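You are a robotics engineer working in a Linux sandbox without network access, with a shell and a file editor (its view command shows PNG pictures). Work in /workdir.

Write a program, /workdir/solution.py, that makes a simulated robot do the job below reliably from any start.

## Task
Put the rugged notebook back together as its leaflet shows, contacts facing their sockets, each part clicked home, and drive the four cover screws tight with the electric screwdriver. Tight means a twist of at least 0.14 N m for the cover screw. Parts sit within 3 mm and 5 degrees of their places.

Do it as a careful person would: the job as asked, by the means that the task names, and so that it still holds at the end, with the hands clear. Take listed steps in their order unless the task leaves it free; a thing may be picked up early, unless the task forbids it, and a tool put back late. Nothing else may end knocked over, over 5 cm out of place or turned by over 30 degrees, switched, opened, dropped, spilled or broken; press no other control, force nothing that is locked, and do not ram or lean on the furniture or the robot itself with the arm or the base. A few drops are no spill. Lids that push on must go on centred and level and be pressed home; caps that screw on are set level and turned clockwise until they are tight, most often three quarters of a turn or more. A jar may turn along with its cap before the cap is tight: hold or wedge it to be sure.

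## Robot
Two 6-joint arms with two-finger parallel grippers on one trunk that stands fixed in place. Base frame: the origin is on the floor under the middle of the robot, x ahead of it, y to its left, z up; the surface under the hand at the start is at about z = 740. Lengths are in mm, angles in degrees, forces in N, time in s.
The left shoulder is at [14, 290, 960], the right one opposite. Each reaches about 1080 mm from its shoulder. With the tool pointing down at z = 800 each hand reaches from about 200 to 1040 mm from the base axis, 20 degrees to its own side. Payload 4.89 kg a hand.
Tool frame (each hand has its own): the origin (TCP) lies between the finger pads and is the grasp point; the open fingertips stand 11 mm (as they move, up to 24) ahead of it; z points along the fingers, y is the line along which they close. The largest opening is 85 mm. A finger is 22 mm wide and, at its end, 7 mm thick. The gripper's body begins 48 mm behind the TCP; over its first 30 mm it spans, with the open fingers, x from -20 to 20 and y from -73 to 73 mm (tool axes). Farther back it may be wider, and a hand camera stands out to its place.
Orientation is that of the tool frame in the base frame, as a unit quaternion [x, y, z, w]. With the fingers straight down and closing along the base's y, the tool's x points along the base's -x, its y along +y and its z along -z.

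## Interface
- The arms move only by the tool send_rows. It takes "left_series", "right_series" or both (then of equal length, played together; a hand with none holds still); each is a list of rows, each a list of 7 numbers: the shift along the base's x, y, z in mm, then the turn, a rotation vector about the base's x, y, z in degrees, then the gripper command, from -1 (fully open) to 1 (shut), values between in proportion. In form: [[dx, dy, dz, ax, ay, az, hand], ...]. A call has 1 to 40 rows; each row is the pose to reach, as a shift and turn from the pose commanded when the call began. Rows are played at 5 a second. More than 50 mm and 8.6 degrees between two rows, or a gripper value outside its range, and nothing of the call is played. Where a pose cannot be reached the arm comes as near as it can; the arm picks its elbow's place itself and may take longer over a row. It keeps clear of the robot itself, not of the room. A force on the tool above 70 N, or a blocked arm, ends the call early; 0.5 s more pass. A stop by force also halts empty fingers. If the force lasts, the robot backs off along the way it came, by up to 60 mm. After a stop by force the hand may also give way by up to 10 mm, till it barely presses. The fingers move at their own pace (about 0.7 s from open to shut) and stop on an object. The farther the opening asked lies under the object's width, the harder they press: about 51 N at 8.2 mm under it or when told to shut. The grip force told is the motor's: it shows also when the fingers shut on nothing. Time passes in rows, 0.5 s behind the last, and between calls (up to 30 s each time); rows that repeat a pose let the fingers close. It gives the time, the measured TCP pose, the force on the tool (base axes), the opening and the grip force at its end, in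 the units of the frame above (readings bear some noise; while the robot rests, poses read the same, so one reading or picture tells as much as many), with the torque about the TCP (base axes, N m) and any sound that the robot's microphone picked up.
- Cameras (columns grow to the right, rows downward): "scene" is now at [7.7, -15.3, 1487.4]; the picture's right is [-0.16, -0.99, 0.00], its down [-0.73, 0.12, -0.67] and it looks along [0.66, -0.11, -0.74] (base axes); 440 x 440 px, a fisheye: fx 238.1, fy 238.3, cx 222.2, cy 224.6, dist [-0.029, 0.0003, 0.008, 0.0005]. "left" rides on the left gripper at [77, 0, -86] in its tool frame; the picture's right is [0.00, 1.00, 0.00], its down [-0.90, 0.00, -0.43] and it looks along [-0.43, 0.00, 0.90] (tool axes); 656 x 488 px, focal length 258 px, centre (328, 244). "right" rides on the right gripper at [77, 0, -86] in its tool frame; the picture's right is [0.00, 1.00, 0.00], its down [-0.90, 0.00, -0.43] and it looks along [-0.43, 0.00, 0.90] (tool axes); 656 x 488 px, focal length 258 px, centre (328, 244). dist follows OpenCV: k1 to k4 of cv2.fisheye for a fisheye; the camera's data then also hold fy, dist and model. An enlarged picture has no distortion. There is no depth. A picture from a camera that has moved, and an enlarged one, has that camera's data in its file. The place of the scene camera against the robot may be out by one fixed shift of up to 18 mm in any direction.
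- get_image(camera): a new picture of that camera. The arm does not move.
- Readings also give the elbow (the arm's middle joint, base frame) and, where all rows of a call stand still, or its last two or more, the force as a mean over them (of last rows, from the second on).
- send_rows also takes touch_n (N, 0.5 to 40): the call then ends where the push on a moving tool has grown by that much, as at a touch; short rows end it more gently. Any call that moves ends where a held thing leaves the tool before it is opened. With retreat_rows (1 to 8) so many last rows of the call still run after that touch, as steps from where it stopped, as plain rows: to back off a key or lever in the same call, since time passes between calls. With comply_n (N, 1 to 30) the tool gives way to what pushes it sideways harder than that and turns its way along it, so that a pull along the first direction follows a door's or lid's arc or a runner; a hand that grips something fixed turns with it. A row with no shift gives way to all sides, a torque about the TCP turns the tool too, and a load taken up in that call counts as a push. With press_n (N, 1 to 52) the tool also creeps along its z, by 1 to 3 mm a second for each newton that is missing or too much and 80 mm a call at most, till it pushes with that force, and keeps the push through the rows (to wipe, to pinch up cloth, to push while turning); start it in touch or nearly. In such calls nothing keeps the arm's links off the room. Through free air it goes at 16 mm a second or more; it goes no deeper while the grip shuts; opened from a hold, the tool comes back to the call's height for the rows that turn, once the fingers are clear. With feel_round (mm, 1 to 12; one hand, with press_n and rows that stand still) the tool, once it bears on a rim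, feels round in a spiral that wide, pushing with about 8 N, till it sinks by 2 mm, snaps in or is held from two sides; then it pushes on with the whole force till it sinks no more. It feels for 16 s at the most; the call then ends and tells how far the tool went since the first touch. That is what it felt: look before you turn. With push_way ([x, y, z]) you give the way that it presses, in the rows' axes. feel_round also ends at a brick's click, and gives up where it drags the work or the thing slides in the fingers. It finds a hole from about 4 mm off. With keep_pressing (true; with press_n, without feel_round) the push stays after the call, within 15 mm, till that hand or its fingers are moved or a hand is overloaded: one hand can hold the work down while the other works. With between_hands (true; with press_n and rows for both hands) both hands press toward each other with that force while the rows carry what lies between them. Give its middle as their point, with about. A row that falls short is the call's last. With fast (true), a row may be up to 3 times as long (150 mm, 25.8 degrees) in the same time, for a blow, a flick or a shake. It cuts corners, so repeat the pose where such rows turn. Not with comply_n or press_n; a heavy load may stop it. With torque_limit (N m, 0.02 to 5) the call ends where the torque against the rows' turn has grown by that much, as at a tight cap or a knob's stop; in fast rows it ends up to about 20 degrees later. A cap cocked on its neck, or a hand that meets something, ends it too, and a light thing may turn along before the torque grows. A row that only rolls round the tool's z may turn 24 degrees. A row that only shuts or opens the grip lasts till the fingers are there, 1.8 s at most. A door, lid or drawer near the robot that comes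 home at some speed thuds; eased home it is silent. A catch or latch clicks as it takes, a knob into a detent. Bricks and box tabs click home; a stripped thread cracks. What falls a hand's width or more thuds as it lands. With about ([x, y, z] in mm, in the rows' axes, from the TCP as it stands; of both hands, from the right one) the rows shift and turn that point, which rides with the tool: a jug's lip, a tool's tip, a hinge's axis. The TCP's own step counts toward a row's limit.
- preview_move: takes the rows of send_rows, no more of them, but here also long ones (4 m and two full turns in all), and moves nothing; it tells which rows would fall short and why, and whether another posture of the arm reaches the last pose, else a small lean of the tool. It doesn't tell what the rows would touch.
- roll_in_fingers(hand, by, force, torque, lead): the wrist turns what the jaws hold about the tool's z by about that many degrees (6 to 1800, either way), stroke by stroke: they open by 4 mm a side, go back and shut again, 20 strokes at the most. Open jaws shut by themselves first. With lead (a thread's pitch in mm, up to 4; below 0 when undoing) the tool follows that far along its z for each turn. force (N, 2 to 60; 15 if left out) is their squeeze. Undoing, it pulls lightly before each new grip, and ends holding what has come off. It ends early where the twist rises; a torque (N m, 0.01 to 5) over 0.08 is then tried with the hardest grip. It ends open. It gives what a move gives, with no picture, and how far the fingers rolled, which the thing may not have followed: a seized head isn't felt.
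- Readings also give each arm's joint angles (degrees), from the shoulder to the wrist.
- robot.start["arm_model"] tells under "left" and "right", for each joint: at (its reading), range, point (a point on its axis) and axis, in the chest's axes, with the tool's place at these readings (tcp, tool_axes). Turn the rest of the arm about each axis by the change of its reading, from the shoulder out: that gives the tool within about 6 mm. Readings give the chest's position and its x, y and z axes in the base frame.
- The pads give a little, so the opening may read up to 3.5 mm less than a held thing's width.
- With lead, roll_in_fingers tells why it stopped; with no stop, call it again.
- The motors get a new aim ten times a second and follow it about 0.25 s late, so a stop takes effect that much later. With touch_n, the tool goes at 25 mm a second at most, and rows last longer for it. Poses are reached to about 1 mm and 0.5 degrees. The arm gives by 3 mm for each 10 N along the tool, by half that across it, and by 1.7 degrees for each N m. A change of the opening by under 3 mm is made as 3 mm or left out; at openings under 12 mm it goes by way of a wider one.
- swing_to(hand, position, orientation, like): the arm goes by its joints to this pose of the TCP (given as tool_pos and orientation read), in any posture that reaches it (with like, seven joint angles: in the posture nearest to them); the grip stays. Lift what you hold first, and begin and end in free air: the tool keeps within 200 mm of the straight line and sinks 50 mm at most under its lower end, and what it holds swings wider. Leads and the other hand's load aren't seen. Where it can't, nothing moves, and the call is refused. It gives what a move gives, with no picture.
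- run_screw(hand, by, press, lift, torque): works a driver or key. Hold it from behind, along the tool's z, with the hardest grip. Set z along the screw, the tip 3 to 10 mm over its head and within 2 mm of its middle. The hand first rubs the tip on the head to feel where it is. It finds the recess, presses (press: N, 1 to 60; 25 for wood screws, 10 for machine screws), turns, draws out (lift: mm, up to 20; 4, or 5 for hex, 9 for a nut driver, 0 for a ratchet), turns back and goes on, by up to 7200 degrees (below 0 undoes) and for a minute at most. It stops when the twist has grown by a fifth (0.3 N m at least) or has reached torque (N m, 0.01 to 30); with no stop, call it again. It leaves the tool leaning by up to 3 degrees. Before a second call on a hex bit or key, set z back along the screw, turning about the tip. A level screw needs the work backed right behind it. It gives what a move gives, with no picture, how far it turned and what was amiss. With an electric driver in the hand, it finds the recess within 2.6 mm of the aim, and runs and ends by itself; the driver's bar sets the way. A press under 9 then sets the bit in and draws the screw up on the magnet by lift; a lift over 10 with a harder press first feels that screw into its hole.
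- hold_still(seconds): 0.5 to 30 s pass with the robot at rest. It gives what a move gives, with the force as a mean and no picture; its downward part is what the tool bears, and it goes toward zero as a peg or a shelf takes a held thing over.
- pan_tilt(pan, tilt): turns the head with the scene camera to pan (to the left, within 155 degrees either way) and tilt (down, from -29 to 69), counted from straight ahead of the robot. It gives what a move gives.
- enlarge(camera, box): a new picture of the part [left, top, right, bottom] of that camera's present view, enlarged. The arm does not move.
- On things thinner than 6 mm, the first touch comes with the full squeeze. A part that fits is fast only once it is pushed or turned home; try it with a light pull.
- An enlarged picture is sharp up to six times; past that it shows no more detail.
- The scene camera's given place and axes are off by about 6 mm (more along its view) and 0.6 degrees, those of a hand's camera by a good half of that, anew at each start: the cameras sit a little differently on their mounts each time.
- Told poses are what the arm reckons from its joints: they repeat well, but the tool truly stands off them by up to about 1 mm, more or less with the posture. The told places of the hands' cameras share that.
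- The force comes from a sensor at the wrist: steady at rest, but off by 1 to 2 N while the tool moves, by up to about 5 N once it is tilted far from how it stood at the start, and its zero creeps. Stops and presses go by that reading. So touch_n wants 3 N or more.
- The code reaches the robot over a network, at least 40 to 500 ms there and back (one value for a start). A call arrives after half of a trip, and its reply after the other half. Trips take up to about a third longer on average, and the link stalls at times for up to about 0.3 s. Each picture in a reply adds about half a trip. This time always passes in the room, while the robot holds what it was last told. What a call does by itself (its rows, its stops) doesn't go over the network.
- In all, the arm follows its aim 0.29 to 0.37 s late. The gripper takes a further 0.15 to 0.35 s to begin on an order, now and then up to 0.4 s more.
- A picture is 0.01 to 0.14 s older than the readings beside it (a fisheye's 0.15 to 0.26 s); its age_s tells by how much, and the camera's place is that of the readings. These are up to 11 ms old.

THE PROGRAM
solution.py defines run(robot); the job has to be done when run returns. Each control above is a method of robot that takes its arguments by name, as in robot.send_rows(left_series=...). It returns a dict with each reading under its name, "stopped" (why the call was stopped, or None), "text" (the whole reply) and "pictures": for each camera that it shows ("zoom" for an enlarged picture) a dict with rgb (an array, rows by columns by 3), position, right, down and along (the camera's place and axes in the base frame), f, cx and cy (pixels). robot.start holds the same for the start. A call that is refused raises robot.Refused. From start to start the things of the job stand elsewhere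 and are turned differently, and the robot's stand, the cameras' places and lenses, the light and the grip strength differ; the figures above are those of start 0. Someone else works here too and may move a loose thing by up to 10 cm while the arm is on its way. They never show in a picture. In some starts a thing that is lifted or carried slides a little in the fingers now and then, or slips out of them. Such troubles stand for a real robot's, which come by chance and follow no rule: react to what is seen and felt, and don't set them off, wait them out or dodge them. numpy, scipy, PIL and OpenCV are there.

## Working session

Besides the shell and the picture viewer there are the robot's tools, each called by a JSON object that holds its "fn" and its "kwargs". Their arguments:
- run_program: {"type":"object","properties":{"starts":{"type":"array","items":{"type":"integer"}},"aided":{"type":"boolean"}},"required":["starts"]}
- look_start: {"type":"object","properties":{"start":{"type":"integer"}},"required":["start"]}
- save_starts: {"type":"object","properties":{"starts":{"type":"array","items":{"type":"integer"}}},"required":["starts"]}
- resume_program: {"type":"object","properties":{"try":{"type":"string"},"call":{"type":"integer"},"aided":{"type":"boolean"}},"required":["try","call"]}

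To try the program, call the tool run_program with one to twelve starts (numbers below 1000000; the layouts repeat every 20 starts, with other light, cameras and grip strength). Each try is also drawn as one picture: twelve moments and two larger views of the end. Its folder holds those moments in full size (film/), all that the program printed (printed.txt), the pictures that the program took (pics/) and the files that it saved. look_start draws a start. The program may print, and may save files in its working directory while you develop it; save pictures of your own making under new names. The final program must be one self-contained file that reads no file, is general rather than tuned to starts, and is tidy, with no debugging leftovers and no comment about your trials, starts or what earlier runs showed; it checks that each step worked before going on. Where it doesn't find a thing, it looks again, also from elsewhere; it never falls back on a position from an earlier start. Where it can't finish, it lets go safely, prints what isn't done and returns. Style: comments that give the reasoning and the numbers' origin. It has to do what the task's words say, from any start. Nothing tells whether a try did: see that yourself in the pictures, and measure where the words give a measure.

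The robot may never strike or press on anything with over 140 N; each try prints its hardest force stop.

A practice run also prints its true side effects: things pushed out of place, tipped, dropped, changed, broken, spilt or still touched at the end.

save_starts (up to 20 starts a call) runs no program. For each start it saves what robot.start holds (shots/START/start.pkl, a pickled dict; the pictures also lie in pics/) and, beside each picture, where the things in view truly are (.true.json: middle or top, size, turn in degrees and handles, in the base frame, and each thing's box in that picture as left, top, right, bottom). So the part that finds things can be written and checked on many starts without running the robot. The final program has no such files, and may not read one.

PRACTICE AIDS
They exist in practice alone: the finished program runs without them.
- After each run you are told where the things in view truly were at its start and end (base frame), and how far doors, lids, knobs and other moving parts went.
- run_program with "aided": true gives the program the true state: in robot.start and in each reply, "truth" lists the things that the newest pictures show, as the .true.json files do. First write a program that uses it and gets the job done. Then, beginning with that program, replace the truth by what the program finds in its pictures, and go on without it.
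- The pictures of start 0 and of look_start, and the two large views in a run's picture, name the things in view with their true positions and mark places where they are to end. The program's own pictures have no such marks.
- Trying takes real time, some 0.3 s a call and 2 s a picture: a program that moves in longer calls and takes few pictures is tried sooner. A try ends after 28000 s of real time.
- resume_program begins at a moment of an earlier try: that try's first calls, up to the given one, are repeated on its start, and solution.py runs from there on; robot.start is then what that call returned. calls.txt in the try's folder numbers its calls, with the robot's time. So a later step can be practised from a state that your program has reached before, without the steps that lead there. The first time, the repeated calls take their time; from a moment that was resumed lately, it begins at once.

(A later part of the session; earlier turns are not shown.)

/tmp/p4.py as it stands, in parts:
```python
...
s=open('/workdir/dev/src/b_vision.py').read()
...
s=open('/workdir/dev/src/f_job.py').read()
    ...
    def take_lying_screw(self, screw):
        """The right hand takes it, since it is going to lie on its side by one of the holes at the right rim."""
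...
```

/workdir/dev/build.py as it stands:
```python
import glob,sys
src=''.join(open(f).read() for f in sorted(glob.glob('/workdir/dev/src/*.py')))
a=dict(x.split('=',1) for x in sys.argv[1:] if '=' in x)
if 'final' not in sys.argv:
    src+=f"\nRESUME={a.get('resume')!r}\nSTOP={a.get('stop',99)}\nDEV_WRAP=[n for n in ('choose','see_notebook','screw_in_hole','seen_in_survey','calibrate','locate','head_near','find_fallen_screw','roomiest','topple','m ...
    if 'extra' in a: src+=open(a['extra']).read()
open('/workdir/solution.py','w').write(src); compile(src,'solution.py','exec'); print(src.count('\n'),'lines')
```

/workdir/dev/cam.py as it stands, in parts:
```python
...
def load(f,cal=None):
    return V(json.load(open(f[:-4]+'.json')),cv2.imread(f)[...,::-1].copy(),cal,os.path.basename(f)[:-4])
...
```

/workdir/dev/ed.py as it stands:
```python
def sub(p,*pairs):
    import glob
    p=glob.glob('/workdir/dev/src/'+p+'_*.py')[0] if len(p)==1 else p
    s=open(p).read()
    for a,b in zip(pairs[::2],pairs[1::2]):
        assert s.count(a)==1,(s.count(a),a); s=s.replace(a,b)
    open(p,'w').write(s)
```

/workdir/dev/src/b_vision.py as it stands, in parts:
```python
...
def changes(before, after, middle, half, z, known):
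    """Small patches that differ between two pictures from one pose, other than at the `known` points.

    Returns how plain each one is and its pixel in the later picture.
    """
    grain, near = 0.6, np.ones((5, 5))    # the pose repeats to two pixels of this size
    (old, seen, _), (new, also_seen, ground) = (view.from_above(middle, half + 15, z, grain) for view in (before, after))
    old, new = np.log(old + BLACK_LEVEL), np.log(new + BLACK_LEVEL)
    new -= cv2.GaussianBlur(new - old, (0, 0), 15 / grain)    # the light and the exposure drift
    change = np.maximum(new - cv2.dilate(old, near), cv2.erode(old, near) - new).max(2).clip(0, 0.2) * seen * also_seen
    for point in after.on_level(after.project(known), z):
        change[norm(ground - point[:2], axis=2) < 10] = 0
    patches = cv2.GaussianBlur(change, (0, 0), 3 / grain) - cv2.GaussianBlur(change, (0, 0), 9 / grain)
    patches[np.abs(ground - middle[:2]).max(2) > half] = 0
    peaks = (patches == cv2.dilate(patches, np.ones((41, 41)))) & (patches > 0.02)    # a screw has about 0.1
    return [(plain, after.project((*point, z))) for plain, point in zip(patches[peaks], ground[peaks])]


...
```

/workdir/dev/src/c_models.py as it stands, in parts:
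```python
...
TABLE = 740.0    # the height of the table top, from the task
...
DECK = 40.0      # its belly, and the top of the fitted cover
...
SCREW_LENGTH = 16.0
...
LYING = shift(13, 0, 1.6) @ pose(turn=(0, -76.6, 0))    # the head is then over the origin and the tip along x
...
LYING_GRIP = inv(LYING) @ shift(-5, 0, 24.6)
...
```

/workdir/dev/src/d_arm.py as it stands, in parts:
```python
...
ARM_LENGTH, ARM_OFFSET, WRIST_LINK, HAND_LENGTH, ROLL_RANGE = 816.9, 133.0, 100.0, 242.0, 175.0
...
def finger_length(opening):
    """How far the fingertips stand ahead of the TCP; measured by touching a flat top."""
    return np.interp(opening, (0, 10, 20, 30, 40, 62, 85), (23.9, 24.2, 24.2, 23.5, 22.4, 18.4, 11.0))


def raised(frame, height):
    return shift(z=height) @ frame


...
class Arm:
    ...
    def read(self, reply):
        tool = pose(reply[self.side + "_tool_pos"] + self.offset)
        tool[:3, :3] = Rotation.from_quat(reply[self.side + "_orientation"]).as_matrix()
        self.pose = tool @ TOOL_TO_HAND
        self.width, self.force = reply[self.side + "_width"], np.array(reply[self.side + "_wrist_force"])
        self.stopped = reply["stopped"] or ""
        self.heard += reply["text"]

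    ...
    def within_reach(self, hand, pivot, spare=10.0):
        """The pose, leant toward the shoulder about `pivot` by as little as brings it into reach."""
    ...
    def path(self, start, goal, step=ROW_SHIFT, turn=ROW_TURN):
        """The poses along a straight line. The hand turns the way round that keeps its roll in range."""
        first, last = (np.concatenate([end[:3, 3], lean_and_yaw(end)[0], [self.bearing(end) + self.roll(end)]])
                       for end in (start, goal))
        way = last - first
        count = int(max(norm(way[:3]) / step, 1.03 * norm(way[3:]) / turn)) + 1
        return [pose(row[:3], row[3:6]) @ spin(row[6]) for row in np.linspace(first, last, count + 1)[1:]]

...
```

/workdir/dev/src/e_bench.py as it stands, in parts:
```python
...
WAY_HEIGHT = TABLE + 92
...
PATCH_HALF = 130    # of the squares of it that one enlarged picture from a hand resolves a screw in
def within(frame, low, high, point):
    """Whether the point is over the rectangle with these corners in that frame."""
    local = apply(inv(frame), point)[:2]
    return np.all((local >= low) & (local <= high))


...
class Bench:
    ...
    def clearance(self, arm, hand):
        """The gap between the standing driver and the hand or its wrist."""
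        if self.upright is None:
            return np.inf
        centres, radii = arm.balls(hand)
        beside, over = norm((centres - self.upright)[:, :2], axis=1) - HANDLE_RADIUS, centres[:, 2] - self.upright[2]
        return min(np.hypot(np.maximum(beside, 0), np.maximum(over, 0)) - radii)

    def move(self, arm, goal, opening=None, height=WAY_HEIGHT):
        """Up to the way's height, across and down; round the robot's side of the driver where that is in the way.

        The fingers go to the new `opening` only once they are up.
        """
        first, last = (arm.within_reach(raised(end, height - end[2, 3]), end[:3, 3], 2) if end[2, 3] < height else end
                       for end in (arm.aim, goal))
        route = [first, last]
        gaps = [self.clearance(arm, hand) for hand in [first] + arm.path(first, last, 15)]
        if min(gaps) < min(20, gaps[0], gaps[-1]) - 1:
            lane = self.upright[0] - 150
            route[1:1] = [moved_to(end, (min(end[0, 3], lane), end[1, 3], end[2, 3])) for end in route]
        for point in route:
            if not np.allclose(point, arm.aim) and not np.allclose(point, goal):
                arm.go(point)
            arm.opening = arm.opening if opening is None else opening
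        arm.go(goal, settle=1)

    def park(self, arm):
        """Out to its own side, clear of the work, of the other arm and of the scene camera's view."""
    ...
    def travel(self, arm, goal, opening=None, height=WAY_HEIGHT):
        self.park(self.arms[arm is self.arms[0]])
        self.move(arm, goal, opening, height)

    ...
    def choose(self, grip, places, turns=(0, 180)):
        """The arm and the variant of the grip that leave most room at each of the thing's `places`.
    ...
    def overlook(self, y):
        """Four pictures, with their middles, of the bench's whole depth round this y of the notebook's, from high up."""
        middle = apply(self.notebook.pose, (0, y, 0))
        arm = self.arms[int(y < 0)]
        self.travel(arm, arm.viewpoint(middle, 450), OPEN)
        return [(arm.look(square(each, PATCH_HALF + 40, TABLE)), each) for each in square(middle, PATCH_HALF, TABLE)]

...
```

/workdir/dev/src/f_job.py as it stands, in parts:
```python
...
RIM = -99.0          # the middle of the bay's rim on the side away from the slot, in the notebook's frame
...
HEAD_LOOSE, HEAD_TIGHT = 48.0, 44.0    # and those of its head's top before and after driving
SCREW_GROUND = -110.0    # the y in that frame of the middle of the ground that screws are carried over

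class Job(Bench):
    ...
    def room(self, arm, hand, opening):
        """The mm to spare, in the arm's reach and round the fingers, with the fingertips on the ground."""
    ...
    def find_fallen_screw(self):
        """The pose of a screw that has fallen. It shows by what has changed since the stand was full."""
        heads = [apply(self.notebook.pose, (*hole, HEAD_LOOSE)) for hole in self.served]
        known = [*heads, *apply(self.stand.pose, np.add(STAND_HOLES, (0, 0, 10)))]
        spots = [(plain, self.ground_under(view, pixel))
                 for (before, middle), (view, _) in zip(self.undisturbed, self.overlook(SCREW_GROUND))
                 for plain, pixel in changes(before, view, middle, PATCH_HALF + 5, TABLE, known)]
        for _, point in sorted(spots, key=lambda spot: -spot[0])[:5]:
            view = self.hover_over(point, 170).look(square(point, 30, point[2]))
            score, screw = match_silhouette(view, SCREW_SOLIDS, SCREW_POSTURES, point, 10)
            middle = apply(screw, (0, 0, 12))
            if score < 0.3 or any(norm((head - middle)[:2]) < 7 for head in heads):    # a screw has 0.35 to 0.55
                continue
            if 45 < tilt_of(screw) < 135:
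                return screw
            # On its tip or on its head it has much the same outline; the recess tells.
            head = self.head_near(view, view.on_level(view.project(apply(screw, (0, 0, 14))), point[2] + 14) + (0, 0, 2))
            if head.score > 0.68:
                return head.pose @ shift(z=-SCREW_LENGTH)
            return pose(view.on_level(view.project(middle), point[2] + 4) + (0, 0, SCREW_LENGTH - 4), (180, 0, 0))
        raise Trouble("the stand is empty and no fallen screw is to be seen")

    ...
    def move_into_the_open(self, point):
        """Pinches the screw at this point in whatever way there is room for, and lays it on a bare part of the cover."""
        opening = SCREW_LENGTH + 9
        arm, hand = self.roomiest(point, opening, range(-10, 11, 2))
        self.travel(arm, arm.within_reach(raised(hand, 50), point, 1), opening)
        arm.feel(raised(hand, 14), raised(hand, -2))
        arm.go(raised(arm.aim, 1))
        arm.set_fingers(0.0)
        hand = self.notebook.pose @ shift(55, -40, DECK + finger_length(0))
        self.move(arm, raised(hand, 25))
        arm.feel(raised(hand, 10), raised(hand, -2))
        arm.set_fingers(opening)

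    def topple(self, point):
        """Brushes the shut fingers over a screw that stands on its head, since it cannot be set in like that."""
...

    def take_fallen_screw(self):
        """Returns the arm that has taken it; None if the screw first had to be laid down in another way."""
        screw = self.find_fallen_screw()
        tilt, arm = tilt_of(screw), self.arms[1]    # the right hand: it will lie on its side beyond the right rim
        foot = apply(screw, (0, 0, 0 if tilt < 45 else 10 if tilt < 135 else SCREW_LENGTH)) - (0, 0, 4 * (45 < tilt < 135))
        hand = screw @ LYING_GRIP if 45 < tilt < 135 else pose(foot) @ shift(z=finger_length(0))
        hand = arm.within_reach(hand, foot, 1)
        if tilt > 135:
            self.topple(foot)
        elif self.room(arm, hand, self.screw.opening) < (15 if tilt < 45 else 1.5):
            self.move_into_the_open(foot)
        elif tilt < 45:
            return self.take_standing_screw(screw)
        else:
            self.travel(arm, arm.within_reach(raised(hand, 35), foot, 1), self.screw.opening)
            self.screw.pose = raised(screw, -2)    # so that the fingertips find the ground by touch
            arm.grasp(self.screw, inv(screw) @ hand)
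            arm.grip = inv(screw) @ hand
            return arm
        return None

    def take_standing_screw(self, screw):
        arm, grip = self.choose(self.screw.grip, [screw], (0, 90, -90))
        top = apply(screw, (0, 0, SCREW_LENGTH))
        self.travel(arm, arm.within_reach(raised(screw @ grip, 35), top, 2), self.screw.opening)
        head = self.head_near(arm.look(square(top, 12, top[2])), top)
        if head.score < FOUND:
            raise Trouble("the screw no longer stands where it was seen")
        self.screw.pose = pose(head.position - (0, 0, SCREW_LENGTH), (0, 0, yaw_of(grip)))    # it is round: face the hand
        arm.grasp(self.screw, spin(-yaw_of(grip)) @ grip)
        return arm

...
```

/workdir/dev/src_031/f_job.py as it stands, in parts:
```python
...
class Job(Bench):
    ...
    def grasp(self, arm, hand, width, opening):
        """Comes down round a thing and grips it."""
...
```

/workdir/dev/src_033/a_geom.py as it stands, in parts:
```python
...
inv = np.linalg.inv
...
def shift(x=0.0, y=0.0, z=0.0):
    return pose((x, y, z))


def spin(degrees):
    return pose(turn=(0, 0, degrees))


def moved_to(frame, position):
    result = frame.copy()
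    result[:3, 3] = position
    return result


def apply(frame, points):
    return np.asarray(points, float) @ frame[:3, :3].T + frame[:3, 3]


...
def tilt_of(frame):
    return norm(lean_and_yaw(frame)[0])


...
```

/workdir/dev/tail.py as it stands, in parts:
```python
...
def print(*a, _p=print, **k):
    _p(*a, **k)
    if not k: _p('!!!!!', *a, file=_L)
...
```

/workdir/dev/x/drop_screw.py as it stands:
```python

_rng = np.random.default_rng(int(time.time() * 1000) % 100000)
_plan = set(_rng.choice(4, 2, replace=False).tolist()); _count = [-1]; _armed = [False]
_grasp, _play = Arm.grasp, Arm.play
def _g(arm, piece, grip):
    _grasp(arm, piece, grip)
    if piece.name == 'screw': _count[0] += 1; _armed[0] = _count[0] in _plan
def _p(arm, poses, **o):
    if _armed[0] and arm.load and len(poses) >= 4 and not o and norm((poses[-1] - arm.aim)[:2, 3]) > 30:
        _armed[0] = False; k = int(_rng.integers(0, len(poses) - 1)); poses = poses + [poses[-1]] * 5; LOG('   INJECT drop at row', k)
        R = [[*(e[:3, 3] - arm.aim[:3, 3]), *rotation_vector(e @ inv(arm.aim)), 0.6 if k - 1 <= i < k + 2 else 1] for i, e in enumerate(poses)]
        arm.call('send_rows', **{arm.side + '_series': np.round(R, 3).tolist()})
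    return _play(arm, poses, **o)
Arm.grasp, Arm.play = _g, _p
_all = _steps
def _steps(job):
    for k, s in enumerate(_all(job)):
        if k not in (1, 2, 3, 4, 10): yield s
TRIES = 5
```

```bash
cd /workdir; cat > dev/lg.sh <<'E'
#!/bin/bash
# lg.sh run from to : compact log between call numbers
awk -v a=$2 -v b=$3 '/^#/{n=substr($1,2)+0} n>=a&&n<=b' /workdir/runs/$1/log.txt | python3 -c "
import sys,re
prev=''
for l in sys.stdin:
    l=l.rstrip()
    if re.match(r'\s+(search|settle_pose|locate|fit take_screw|choose)',l): continue
    if ' enlarge ' in l:
        t=' '.join(x for x in re.findall(r'\w+\[[^\]]*\]y-?\d+t\d+',l) if re.match('${4:-screw}\[',x) and not x.endswith('780]'+x.split(']')[1]))
        l=' '.join(l.split()[:4])+' '+t.replace(', ',',')
        if prev.split()[2:3]==['enlarge'] and prev.split()[4:]==l.split()[4:]: continue
    prev=l
    l=re.sub(r' F \[(-?[01]\.\d, ){2}-?[01]\.\d\]','',l).replace('-0.0','0').replace('0.0 ','0 ').replace('stopped in row','STOP').replace(' (right hand)','').replace(' (left hand)','')
    print(re.sub(r' t\d+','',l,1)[:${5:-150}])
"
E
chmod +x dev/lg.sh; grep -n "!!!!!" -B1 runs/037_start5/log.txt | grep -o "#[0-9]*" | tr '\n' ' '; dev/lg.sh 037_start5 150 240
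```

```text
#78 #135 #247 #275 #301 #323 #351 #352 #150 enlarge right screw[851,-44,743]y-90t76 screw[771,-46,743]y-2t76
    find_fallen_screw -> [859.3 -45.7 741.6 0 -76.6 0.0] 0.9s
    roomiest -> (left,[849.6 -45.7 763.8 0 0 80.0]) 0.5s
#151 r r15  [429.8 -559.5 1050.1 0.2 0 0.1] w 85.3
#152 l r15  [686.8 -44.6 832.8 -0.2 -0.5 79.9] w 25.2
#153 l r4  [849.3 -44.5 832.7 -0.3 -0.4 79.8] w 25.2
#154 l r2  [849.6 -45.8 814.0 -0.3 0 79.8] w 25.2
#155 l r2  [849.2 -45.6 777.7 -0.2 -0.1 79.8] w 25.2
#156 l r11 {'touch_n': 4.0} [849.5 -45.7 764.1 0.3 0 79.8] w 25.2 STOP 11: the force on the tool changed by as muc
#157 l r1  [849.4 -45.9 765.2 0.3 -0.2 79.8] w 25.2
#158 l r4  [849.0 -45.8 769.4 0.3 -0.2 79.8] F [-2.2, 0.5, 7.8] w 4.1
#159 l r2  [849.1 -45.3 831.9 0.2 -0.3 79.8] w 4.1
#160 l r4  [686.5 -45.6 831.8 0.3 -0.4 79.9] w 4.1
#161 l r10  [686.5 -25.7 832.0 -0.2 0.1 0] w 4.1
#162 l r1  [696.1 -25.7 832.1 -0.2 0.1 0.1] w 4.1
#163 l r2  [696.1 -25.6 828.8 -0.2 0.1 0.1] w 4.1
#164 l r2  [696.1 -25.6 814.1 -0.2 0.1 0.1] w 4.1
#165 l r9 {'touch_n': 4.0} [696.2 -25.8 809.6 0.2 0.1 -0.3] w 4.1 STOP 7: the force on the tool changed by as much
#166 l r4  [696.2 -25.8 809.6 0.2 0.1 -0.3] w 24.8
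    move_into_the_open -> None 0.5s
#167 l r1  [695.7 -25.7 831.2 0.2 0 -0.3] w 24.8
#168 l r16  [429.9 559.0 1049.4 -0.2 -0.2 0.1] w 24.8
#169 r r12  [653.2 -94.6 1102.5 0 0.1 0.1] w 85.3
#170 enlarge right screw[695,-30,783]y-180t77 screw[771,-46,743]y-2t76
#174 r r7  [724.9 -26.9 862.4 0.1 0.1 0.1] w 85.3
#175 enlarge right screw[695,-30,783]y-180t77 screw[771,-46,743]y-2t76
    find_fallen_screw -> [695.8 -39.0 781.6 -76.6 0 -90.0] 0.9s
#176 r r13  [696.0 -20.3 839.4 0 -0.2 -89.8] w 20.4
#177 r r2  [695.1 -20 817.1 0 -0.2 -89.8] w 20.4
#178 r r10 {'touch_n': 4.0} [696.1 -21.8 803.8 0 -0.2 -89.8] w 20.4 STOP 10: the force on the tool changed by as mu
#179 r r1  [696.1 -21.8 803.8 0 -0.2 -89.8] w 20.4
#180 r r4  [696.1 -21.8 803.9 0 -0.2 -89.8] w 9.2
#181 r r3  [696.0 -21.8 819.5 0 -0.2 -89.8] w 9.2
#182 r r1  [695.9 -21.7 831.8 0 -0.2 -89.8] w 9.2
#183 r r18  [745.8 -86.0 832.0 72.0 26.0 -70.2] F [0.7, -3.6, -2.7] w 9.2
#184 enlarge right screw[739,-69,819]y-162t4 screw[771,-46,743]y-2t76
      fit set_screw Fit(738.5 -68.5 780 0 0 -0.1 s1.00 v1.00) d -0.5 0.6 0 0 0 0.0
#185 r r2  [744.4 -84.9 808.1 72.0 25.9 -70.3] F [0.8, -4.4, -2.3] w 9.2
#186 r r19 {'touch_n': 3} [745.6 -86.0 795.9 72.0 26.2 -70.2] F [1.2, -4.1, -1.9] w 9.2 STOP 18: the force on the tool changed by as mu
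#187 r r4  [745.6 -86.0 795.9 72.0 25.9 -70.3] F [0.8, -4.2, -2.7] w 20.4
#188 r r2  [744.4 -85.7 840.9 72.0 26.0 -70.3] F [1.0, -3.9, -2.2] w 20.4
#189 enlarge right screw[736,-62,783]y-146t74 screw[771,-46,743]y-2t76
    head_near -> Fit(740.4 -72.1 788.0 0 0 0 s0.42 v1.00) 0.0s
    screw_in_hole right ->  0.0s
!!!!! Trouble in setting screw 3 in its hole: the screw does not stand in its hole.
#190 r r14  [430.8 -560.6 1049.9 0.1 0.1 0.0] w 20.4
#191 l r14  [616.6 12.6 1029.3 0.2 -0.1 0.1] w 85.3
#192 enlarge left screw[736,-62,783]y-146t74 screw[771,-46,743]y-2t76
===== 4 setting screw 3 in its hole call 193
#194 l r14  [429.5 559.1 1049.5 -0.2 -0.3 0.1] w 85.3
#195 r r15  [775.2 -68.4 842.4 -0.2 0.2 0.1] w 85.3
#196 enlarge right screw[736,-62,783]y-146t74 screw[771,-46,743]y-2t76
    head_near -> Fit(736.6 -67.5 788.0 0 0 0 s0.51 v1.00) 0.0s
    screw_in_hole right ->  0.0s
#197 r r4  [907.1 -92.7 884.7 0.5 -1.7 0.0] w 85.3
#198 enlarge right screw[771,-46,743]y-2t76
#199 r r8  [654.3 -95.9 1102.8 -0.2 0.2 0] w 85.3
#200 enlarge right screw[736,-62,783]y-146t74 screw[771,-46,743]y-2t76
#204 r r7  [764.7 -58.6 862.8 -0.2 0.2 0.1] w 85.3
#205 enlarge right screw[736,-62,783]y-146t74 screw[771,-46,743]y-2t76
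    find_fallen_screw -> [740.4 -69.9 781.6 -66.3 -38.3 -60.0] 0.9s
#206 r r9  [732.6 -54.9 839.4 0 0.3 -59.7] w 20.1
#207 r r2  [732.3 -55.0 817.6 0 0.3 -59.7] w 20.1
#208 r r10 {'touch_n': 4.0} [731.2 -53.7 803.8 0 -0.2 -60.2] w 20.1 STOP 10: the force on the tool changed by as mu
#209 r r1  [731.2 -53.7 803.9 0 -0.2 -60.2] w 20.1
#210 r r4  [731.2 -53.7 804.0 0 -0.2 -60.2] w 8.8
#211 r r3  [731.4 -53.7 820.9 0 -0.3 -60.1] w 8.8
#212 r r1  [731.4 -53.8 832.2 0 -0.3 -60.1] w 8.8
#213 r r17  [745.7 -86.3 832.5 72.1 25.9 -70.2] F [1.1, -3.9, -2.6] w 8.8
#214 enlarge right screw[739,-69,818]y-169t5 screw[771,-46,743]y-2t76
      fit set_screw Fit(738.7 -68.4 780 0 0 -0.1 s1.00 v1.00) d -0.3 0.7 0 0 0 0.0
#215 r r2  [744.7 -85.3 808.2 72.0 25.8 -70.2] F [0.8, -4.0, -2.2] w 8.8
#216 r r19 {'touch_n': 3} [744.9 -85.4 796.0 72.1 25.8 -70.2] F [1.2, -4.1, -1.9] w 8.8 STOP 17: the force on the tool changed by as mu
#217 r r4  [744.9 -85.4 796.0 72.1 25.9 -70.2] F [0.8, -4.0, -2.3] w 20.4
#218 r r2  [745.2 -85.5 840.5 72.0 25.8 -70.2] F [1.1, -3.8, -2.7] w 20.4
#219 enlarge right screw[771,-46,743]y-2t76
    head_near -> Fit(739.0 -68.4 788.0 0 0 0 s1.00 v1.00) 0.0s
    screw_in_hole right ->  0.0s
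===== 5 setting screw 4 in its hole call 219
#220 r r14  [906.4 -91.6 885.8 0.5 -1.3 -0.2] w 85.3
#221 enlarge right screw[771,-46,743]y-2t76
#222 r r8  [654.4 -94.6 1102.8 -0.5 0.1 -0.2] w 85.3
#223 enlarge right screw[771,-46,743]y-2t76
#227 r r8  [577.6 90.2 863.2 -0.5 0.1 -0.2] w 85.3
#228 enlarge right screw[771,-46,743]y-2t76
#229 r r16  [430.3 -559.5 1050.1 -0.3 0.3 -0.2] w 85.3
#230 l r14  [798.8 109.0 955.0 -1.1 -3.1 0.1] w 85.3
#231 enlarge left screw[771,-46,743]y-2t76
#232 l r3  [685.7 109.1 954.3 -1.1 -3.4 0.2] w 85.3
#233 l r1  [685.7 74.0 964.8 -1.1 -2.2 0.2] w 85.3
#234 l r3  [771.3 74.3 964.7 -1.1 -2.1 0.2] w 85.3
#235 enlarge left screw[771,-46,743]y-2t76
#236 l r2  [686.6 74.3 964.0 -1.1 -2.3 0.2] w 85.3
#237 l r3  [686.7 129.2 831.8 -0.8 -2.2 0.2] w 85.3
#238 l r6  [929.8 128.9 833.3 -0.3 -2.2 0.5] F [-3.6, 0.3, 4.0] w 85.7
#239 l r2  [929.7 129.9 827.9 -0.1 -2.3 0.6] F [-4.6, 1.3, 6.2] w 86.0
#240 l r2  [931.2 129.4 824.2 -0.7 -1.9 -0.1] F [-4.9, 1.2, 6.0] w 85.7<string>:8: SyntaxWarning: invalid escape sequence '\['
<string>:13: DeprecationWarning: 'count' is passed as positional argument
```

```bash
cd /workdir; sed -i 's/| python3 -c/| python3 -W ignore -c/' dev/lg.sh; grep -n "!!!!!" -B1 runs/037_start9/log.txt | grep -o "#[0-9]*" | tr '\n' ' '; dev/lg.sh 037_start9 128 172; grep -n "!!!!!" -B1 runs/037_start1/log.txt | grep -o "#[0-9]*" | tr '\n' ' '; dev/lg.sh 037_start1 158 180
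```

```text
#79 #94 #153 #156 #180 #183 #205 #208 #128 enlarge right screw[597,-265,743]y-87t76 screw[588,-2,810]y-72t3 screw[474,-102,783]y-132t77
      fit set_screw Fit(588.4 -1.8 780 0 0 -0.1 s1.00 v1.00) d 0.4 -0.4 0 0 0 0.0
#129 r r2  [589.4 -1.6 816.3 0.1 0 -0.2] w 8.7
#130 r r19 {'touch_n': 3} [588.6 -2.1 804.3 0.1 0 -0.2] w 8.7 STOP 18: the force on the tool changed by as mu
#131 r r4  [588.6 -2.1 804.3 0.1 0 -0.2] w 20.3
#132 r r2  [588.0 -2.1 848.9 0.1 0 -0.2] w 20.3
#133 enlarge right screw[597,-265,743]y-87t76 screw[474,-102,783]y-132t77
    head_near -> Fit(588.2 -1.6 788.0 0 0 0 s0.90 v1.00) 0.0s
    screw_in_hole right ->  0.0s
===== 4 setting screw 3 in its hole call 133
#134 r r2  [531.1 -2.2 849.0 0.2 -0.1 -0.2] w 85.1
#135 r r7  [530.9 -305.6 885.8 0.5 -0.1 -0.2] w 85.1
#136 r r5  [684.5 -304.9 885.6 0 -0.1 -0.2] w 85.1
#137 enlarge right screw[597,-265,743]y-87t76 screw[474,-102,783]y-132t77
#138 r r8  [503.6 -195.1 1102.8 0 -0.2 -0.2] w 85.1
#139 enlarge right screw[597,-265,743]y-87t76 screw[474,-102,783]y-132t77
#143 r r7  [629.1 -263.3 832.0 0 0 -0.2] w 85.1
#144 r r2  [628.9 -263.2 822.9 0 -0.1 -0.2] w 85.1
#145 enlarge right screw[597,-265,743]y-87t76 screw[474,-102,783]y-132t77
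    find_fallen_screw -> [589.0 -263.9 741.6 0 76.6 180.0] 0.9s
#146 r r1  [628.8 -263.4 832.0 0 -0.2 -0.2] w 85.1
#147 r r19  [611.3 -263.6 831.6 0.2 0.2 148.8] w 19.9
#148 r r4  [607.0 -263.5 831.9 0 0.2 177.9] w 19.9
#149 r r2  [606.8 -263.4 799.7 0 0.2 177.7] w 19.9
#150 r r2  [607.3 -263.3 777.3 0 0.2 177.7] w 19.9
#151 r r10 {'touch_n': 4.0} [607.5 -261.2 776.3 -0.5 -0.3 178.2] w 19.9  ['right hand out of reach, approached as far as the arm can: row 3 (row 3: jo
#152 r r4  [607.4 -261.3 776.3 -0.3 -0.2 178.2] w 0.0
#153 r r4  [607.4 -261.3 776.4 -0.3 -0.2 178.2] w 19.9
!!!!! Trouble in setting screw 3 in its hole: the fingers did not close on the screw.
#154 r r2  [606.9 -261.3 845.7 -0.5 -0.3 178.2] w 19.9
#155 r r1  [606.9 -260.4 838.9 -0.3 -0.2 178.2] w 19.9  ['right hand out of reach, approached as far as the arm can: row 1 (row 1: joint 6 at its end 
#156 r r1  [606.9 -260.2 837.1 -0.3 -0.2 178.2] w 19.9  ['right hand out of reach, approached as far as the arm can: row 1 (row 1: joint 6 at its end 
!!!!! Trouble in setting screw 3 in its hole: the arm does not get where it is sent.
#157 r r19  [490.9 -114.8 996.0 0.2 -0.2 31.1] w 85.1
#158 r r5  [466.7 -84.8 1029.1 0.3 -0.5 0.2] w 85.1
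#159 enlarge right screw[597,-265,743]y-87t76 screw[474,-102,783]y-132t77
===== 4 setting screw 3 in its hole call 160
#161 r r9  [684.8 -305.6 885.7 0.5 -0.3 0.3] w 85.1
#162 enlarge right screw[597,-265,743]y-87t76 screw[474,-102,783]y-132t77
#163 r r8  [503.4 -194.3 1103.5 0.3 -0.6 0.3] w 85.1
#164 enlarge right screw[597,-265,743]y-87t76 screw[474,-102,783]y-132t77
#168 r r7  [628.3 -263.0 832.1 0.5 -0.2 0.3] w 85.1
#169 r r2  [628.6 -263.6 823.2 0.3 -0.5 0.3] w 85.1
#170 enlarge right screw[597,-265,743]y-87t76 screw[474,-102,783]y-132t77
    find_fallen_screw -> [589.2 -264.5 741.6 0 76.6 180.0] 0.9s
#171 r r1  [628.6 -263.5 832.1 0.3 -0.5 0.3] w 85.1
#172 r r19  [610.8 -264.0 831.8 -0.2 0.3 148.8] w 20.3
#94 #126 #221 #158 enlarge right screw[688,72,788]y64t180
#162 r r12  [429.0 -560.5 1049.7 0.2 0 -0.1] w 85.1
#163 l r14  [705.4 69.2 873.0 -0.2 0.2 -0.2] w 85.1
#164 enlarge left screw[688,72,788]y64t180
    head_near -> Fit(684.9 72.8 796.0 0 0 0 s0.47 v1.00) 0.0s
    find_fallen_screw -> [687.2 73.3 796.0 0 0 0.0] 0.9s
!!!!! Trouble in setting screw 4 in its hole: it lies out of reach.
#165 l r6  [565.6 14.3 1029.0 -0.2 0.1 -0.2] w 85.1
#166 enlarge left screw[688,72,788]y64t180
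===== 5 setting screw 4 in its hole call 167
#168 l r13  [429.7 559.7 1049.5 -0.2 0.1 -0.2] w 85.1
#169 r r11  [694.8 -247.0 885.8 0.1 0.2 -0.1] w 85.1
#170 enlarge right screw[688,72,788]y64t180
#171 r r7  [603.0 -95.2 1103.5 0.1 0.1 -0.1] w 85.1
#172 enlarge right screw[688,72,788]y64t180
#176 r r12  [429.6 -559.9 1050 0.2 0.1 -0.1] w 85.1
#177 l r14  [705.0 70 872.8 -0.2 0.2 -0.2] w 85.1
#178 enlarge left screw[688,72,788]y64t180
    head_near -> Fit(683.5 73.1 796.0 0 0 0 s0.46 v1.00) 0.0s
    find_fallen_screw -> [686.8 72.9 796.0 0 0 0.0] 0.9s
!!!!! Trouble in setting screw 4 in its hole: it lies out of reach.
#179 l r6  [566.6 14.4 1029.2 -0.2 0.1 -0.2] w 85.1
#180 enlarge left screw[688,72,788]y64t180
```

```bash
cd /workdir; grep -E "^#(147|148|151|155) " runs/037_start9/log.txt | cut -c1-420; cat > /tmp/t3.py <<'E'
import pickle,glob,numpy as np
f=sorted(glob.glob('/workdir/shots/*/start.pkl'))[0]; s=pickle.load(open(f,'rb')); print(f)
for side in ('left','right'):
    m=s['arm_model'][side]; print(side,{k:np.round(v,1).tolist() for k,v in m.items()}); print(s[side+'_tool_pos'],s[side+'_joint angles'] if side+'_joint angles' in s else '')
E
python3 /tmp/t3.py
```

```text
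#147 t251 r r19  [611.3 -263.6 831.6 0.2 0.2 148.8] F [-0.3, -0.3, -0.3] w 19.9  
#148 t253 r r4  [607.0 -263.5 831.9 0.0 0.2 177.9] F [-0.7, -0.6, -0.4] w 19.9  
#151 t257 r r10 {'touch_n': 4.0} [607.5 -261.2 776.3 -0.5 -0.3 178.2] F [-0.2, -0.5, -0.2] w 19.9  ['right hand out of reach, approached as far as the arm can: row 3 (row 3: joint 6 at its end (1 is at the shoulder); short by 4.0 mm and 2.0 degrees)']
#155 t264 r r1  [606.9 -260.4 838.9 -0.3 -0.2 178.2] F [0.6, -0.4, -0.9] w 19.9  ['right hand out of reach, approached as far as the arm can: row 1 (row 1: joint 6 at its end (1 is at the shoulder); short by 8.0 mm and 2.0 degrees)']
/workdir/shots/0/start.pklTraceback (most recent call last):
  File "/tmp/t3.py", line 4, in <module>
    m=s['arm_model'][side]; print(side,{k:np.round(v,1).tolist() for k,v in m.items()}); print(s[side+'_tool_pos'],s[side+'_joint angles'] if side+'_joint angles' in s else '')
                                          ~~~~~~~~^^^^^
    return _wrapfunc(a, 'round', decimals=decimals, out=out)
    return _wrapit(obj, method, *args, **kwds)
    result = getattr(arr, method)(*args, **kwds)
numpy._core._exceptions._UFuncOutputCastingError: Cannot cast ufunc 'multiply' output from dtype('float64') to dtype('bool') with casting rule 'same_kind'
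```

```bash
cd /workdir; cat > /tmp/t3.py <<'E'
import pickle,glob,numpy as np
f=sorted(glob.glob('/workdir/shots/*/start.pkl'))[0]; s=pickle.load(open(f,'rb')); print(f)
for side in ('right',):
    m=s['arm_model'][side]; print(side,m); print(s[side+'_tool_pos'])
E
python3 /tmp/t3.py; grep -h "out of reach" runs/03[0-7]*/log.txt | grep "joint" | sed 's/.*\] F.*(row/(row/' | cut -c1-80 | sed 's/row [0-9]*: //; s/short by.*//' | sort | uniq -c
```

```text
/workdir/shots/0/start.pkl
right {'at': [-13.37, 2.21, 0.0, 111.02, 113.14, 90.06, -13.44], 'range': [[-170.0, 170.0], [-95.0, 112.0], [0.0, 0.0], [2.0, 164.0], [-66.0, 273.0], [-170.0, 170.0], [-175.0, 175.0]], 'point': [[60.0, -420.0, 0.0], [91.9, -285.7, 0.0], [91.9, -285.7, 0.0], [77.6, -417.0, 424.7], [428.0, -500.3, 270.0], [457.4, -376.7, 270.0], [554.5, -399.9, 169.9]], 'axis': [[0.0, 0.0, 1.0], [0.2313, 0.9729, 0.0], [0.0, 0.0, 0.0], [0.2313, 0.9729, 0.0], [-0.2313, -0.9729, 0.0], [-0.9729, 0.2313, 0.0017], [-0.0018, -0.0006, -1.0]], 'slides': [False, False, False, False, False, False, False], 'tcp': [554.3, -400.0, 27.8], 'tool_axes': [[-1.0, -0.0012, 0.0018], [-0.0012, 1.0, -0.0006], [-0.0018, -0.0006, -1.0]]}
[554.1, -399.8, 987.6]
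     10 (joint 6 at its end (1 is at the shoulder); 
```

```bash
cd /workdir; cat > /tmp/e.py <<'E'
import sys; sys.path.insert(0,'/workdir/dev')
from ed import sub
s=open('/workdir/dev/src/f_job.py').read()
a=s.index('    def take_fallen_screw'); b=s.index('    def take_standing_screw')
new='''    def take_lying_screw(self, screw):
        """The right hand takes it, since the hand is then going to lie on its side beyond the right rim."""
        arm, hand, point = self.arms[1], screw @ LYING_GRIP, apply(screw @ inv(LYING), (3, 0, 0))
        roll = arm.roll(hand)
        hand = arm.within_reach(hand @ spin(np.clip(roll, 3 - ROLL_RANGE, ROLL_RANGE - 3) - roll), point, 1)
        if self.room(arm, hand, self.screw.opening) < 1.5:
            return self.move_into_the_open(point)
        self.travel(arm, arm.within_reach(raised(hand, 35), point, 1), self.screw.opening)
        self.screw.pose = raised(screw, -2)    # so that the fingertips find the ground by touch
        arm.grasp(self.screw, inv(screw) @ hand)
        arm.grip = inv(screw) @ hand
        return arm

    def take_fallen_screw(self):
        """Returns the arm that has taken it; None if the screw first had to be laid down in another way."""
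        screw = self.find_fallen_screw()
        if abs(screw[2, 2]) < 0.5:
            return self.take_lying_screw(screw)
        if screw[2, 2] < 0:
            return self.topple(apply(screw, (0, 0, SCREW_LENGTH)))
        arm, grip = self.choose(self.screw.grip, [screw], (0, 90, -90))
        if self.room(arm, screw @ grip, self.screw.opening) < 1.5:
            return self.move_into_the_open(screw[:3, 3])
        return self.take_standing_screw(screw)

'''
s=s[:a]+new+s[b:]
open('/workdir/dev/src/f_job.py','w').write(s)
sub('f','if 45 < tilt_of(screw) < 135:','if abs(screw[2, 2]) < 0.5:',
'shift(55, -40, DECK + finger_length(0))','shift(45, -50, DECK + finger_length(0))',
'''                 for plain, pixel in changes(before, view, middle, PATCH_HALF + 5, TABLE, known)]
        for _, point in sorted(spots, key=lambda spot: -spot[0])[:5]:
''','''                 for plain, pixel in changes(before, view, middle, PATCH_HALF + 5, TABLE, known)]
        spots = [spot for spot in spots if within(self.notebook.pose, *SCREW_GROUND, spot[1])]
        for _, point in sorted(spots, key=lambda spot: -spot[0])[:4]:
''','self.overlook(SCREW_GROUND))','self.overlook(RIM))','self.overlook(SCREW_GROUND)\n','self.overlook(RIM)\n',
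'SCREW_GROUND = -110.0    # the y in that frame of the middle of the ground that screws are carried over','SCREW_GROUND = (-180, -365), (265, 120)    # the corners, in that frame, of the ground that a screw can fall on')
sub('b','(patches > 0.02)    # a screw has about 0.1','(patches > 0.04)    # a screw has about 0.1')
s=open('/workdir/dev/src/e_bench.py').read()
a=s.index('    def move(self'); b=s.index('        for point in route:')
new='''    def move(self, arm, goal, opening=None, height=WAY_HEIGHT):
        """Up to the way's height, across and down. Where the driver is in the way, round the robot's side of it or over it.

        The fingers go to the new `opening` only once they are up.
        """
        def ends(height):
            return [arm.within_reach(raised(end, height - end[2, 3]), end[:3, 3], 2) if end[2, 3] < height else end
                    for end in (arm.aim, goal)]

        def clear(route):
            gaps = [self.clearance(arm, hand) for leg in zip(route, route[1:]) for hand in [leg[0]] + arm.path(*leg, 15)]
            return min(gaps) >= min(20, gaps[0], gaps[-1]) - 1

        route = ends(height)
        if not clear(route):
            route[1:1] = [moved_to(end, (min(end[0, 3], self.upright[0] - 150), end[1, 3], end[2, 3])) for end in route]
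        if not clear(route):
            route = ends(self.upright[2] + 60)
'''
s=s[:a]+new+s[b:]
open('/workdir/dev/src/e_bench.py','w').write(s)
E
python3 /tmp/e.py; python3 dev/build.py extra=dev/x/drop_screw.py; ls dev/x; cat dev/x/drop_data.py; ls runs | grep -E "^0(2[0-9]|3[0-4])" | tr '\n' ' '
```

```text
1563 lines
drop_data.py
drop_screw.py

_rng = np.random.default_rng(int(abs(hash(str(time.time())))) % 10000)
def _truth(job, name):
    r = job.robot.r.get_image(camera='scene'); return [t for t in r['truth'] if t['name'] == name and 'size' in t]
def _let_go_on_way(job, arm, goal, share):
    rows = arm.path(arm.aim, goal, 29, 5); k = max(1, int(share * len(rows))); arm.load = None
    R = [[*(e[:3, 3] - arm.aim[:3, 3]), *rotation_vector(e @ inv(arm.aim)), 1 if i < k - 2 else -0.9 if arm.width > 30 else 0.5] for i, e in enumerate(rows + [goal] * 3)]
    arm.call('send_rows', **{arm.side + '_series': np.round(R, 3).tolist()}); arm.aim = goal; arm.opening = 20
def _shot(job, arm, pts, tag, out):
    pixels = arm.lens.pixels(apply(inv(arm.pose @ arm.camera @ arm.mount), pts))
    box = zoom_box(np.vstack([pixels - 6, pixels + 6]), np.array(arm.lens.image.shape[1::-1]))
    r = job.robot.enlarge(camera=arm.side, box=box)
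    out.append(dict(tag=tag, pic=r['pictures']['zoom'], mount=arm.mount, offset=arm.offset, truth=r['truth'], N=job.notebook.pose, hand=arm.pose))
    return r['truth']
def _drops(job):
    out = []
    for hole in HOLES:
        try:
            arm = job.take_screw()
            hand = job.notebook.pose @ shift(*hole, SCREW_SET) @ arm.grip
            arm.go(raised(arm.aim, WAY_HEIGHT - arm.aim[2, 3]))
            _let_go_on_way(job, arm, raised(hand, WAY_HEIGHT - hand[2, 3]), _rng.uniform(0.1, 1))
        except Trouble as e: LOG('trouble', e)
    arm = job.arms[1]; mid = (job.stand.pose[:3, 3] + job.notebook.pose[:3, 3]) / 2
    job.travel(arm, arm.viewpoint(mid, 300), OPEN)
    T = _shot(job, arm, square(mid, 300, 760), 'all', out)
    for t in [t for t in T if t['name'] == 'cover screw' and 'size' in t]:
        LOG(t); c = np.array(t['centre'], float)
        try:
            job.travel(arm, arm.viewpoint(c + (*_rng.uniform(-50, 50, 2), 0), 200), OPEN)
            _shot(job, arm, square(c + (*_rng.uniform(-40, 40, 2), 0), 70, c[2]), 'mid', out)
            job.travel(arm, arm.viewpoint(c, 170, off=15), OPEN)
            _shot(job, arm, square(c, 15, c[2]), 'near', out)
        except Trouble as e: LOG('trouble', e)
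    pickle.dump(out, open('drops.pkl', 'wb'))
    out = []
    arm = job.take_driver()
    head = apply(job.notebook.pose, (*HOLES[_rng.integers(4)], HEAD_LOOSE))
    _let_go_on_way(job, arm, arm.within_reach(job.over(arm, head, 35), head, 2), _rng.uniform(0.1, 1))
    arm.opening = OPEN; job.survey()
    r = job.robot.get_image(camera='scene'); t = [t for t in r['truth'] if 'screwdriver' in t['name'] and 'size' in t]; LOG(t)
    out.append(dict(tag='tiles', tiles=job.tiles, offset=job.scene_offset, truth=r['truth'], N=job.notebook.pose, block=job.block.pose))
    if t and t[0]['centre'][2] > 700:
        c = np.array(t[0]['centre'], float)
        for yaw in (0, 60):
            arm = job.arm_for(c); job.travel(arm, arm.viewpoint(c, 280, yaw), OPEN); _shot(job, arm, square(c, 130, c[2]), 'driver', out)
    pickle.dump(out, open('driver.pkl', 'wb'))
def _steps(job):
    yield 'bearings', job.get_bearings, ()
    yield 'cover', job.lay_in, (job.parts[4],)
    yield 'drops', _drops, (job,)
TRIES = 2
020_start3 021_start3 022_start3 023_start3 024_start3 025_start3 026_start0 026_start10 026_start14 026_start16 026_start18 026_start2 026_start4 026_start5 026_start7 026_start9 027_start1 027_start12 027_start13 027_start15 027_start16 027_start18 027_start19 027_start3 027_start4 027_start6 027_start8 027_start9 028_start1 028_start8 029_start1 029_start8 030_start8 031_start0 031_start12 031_start14 031_start16 031_start18 031_start3 031_start4 031_start5 031_start7 031_start9 032_start0 032_start3 033_start1 033_start10 033_start11 033_start13 033_start15 033_start17 033_start19 033_start2 033_start23 033_start43 033_start5 033_start6 034_start0 034_start11 034_start12 034_start14 034_start16 034_start2 034_start4 034_start5 034_start7 034_start9 
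```

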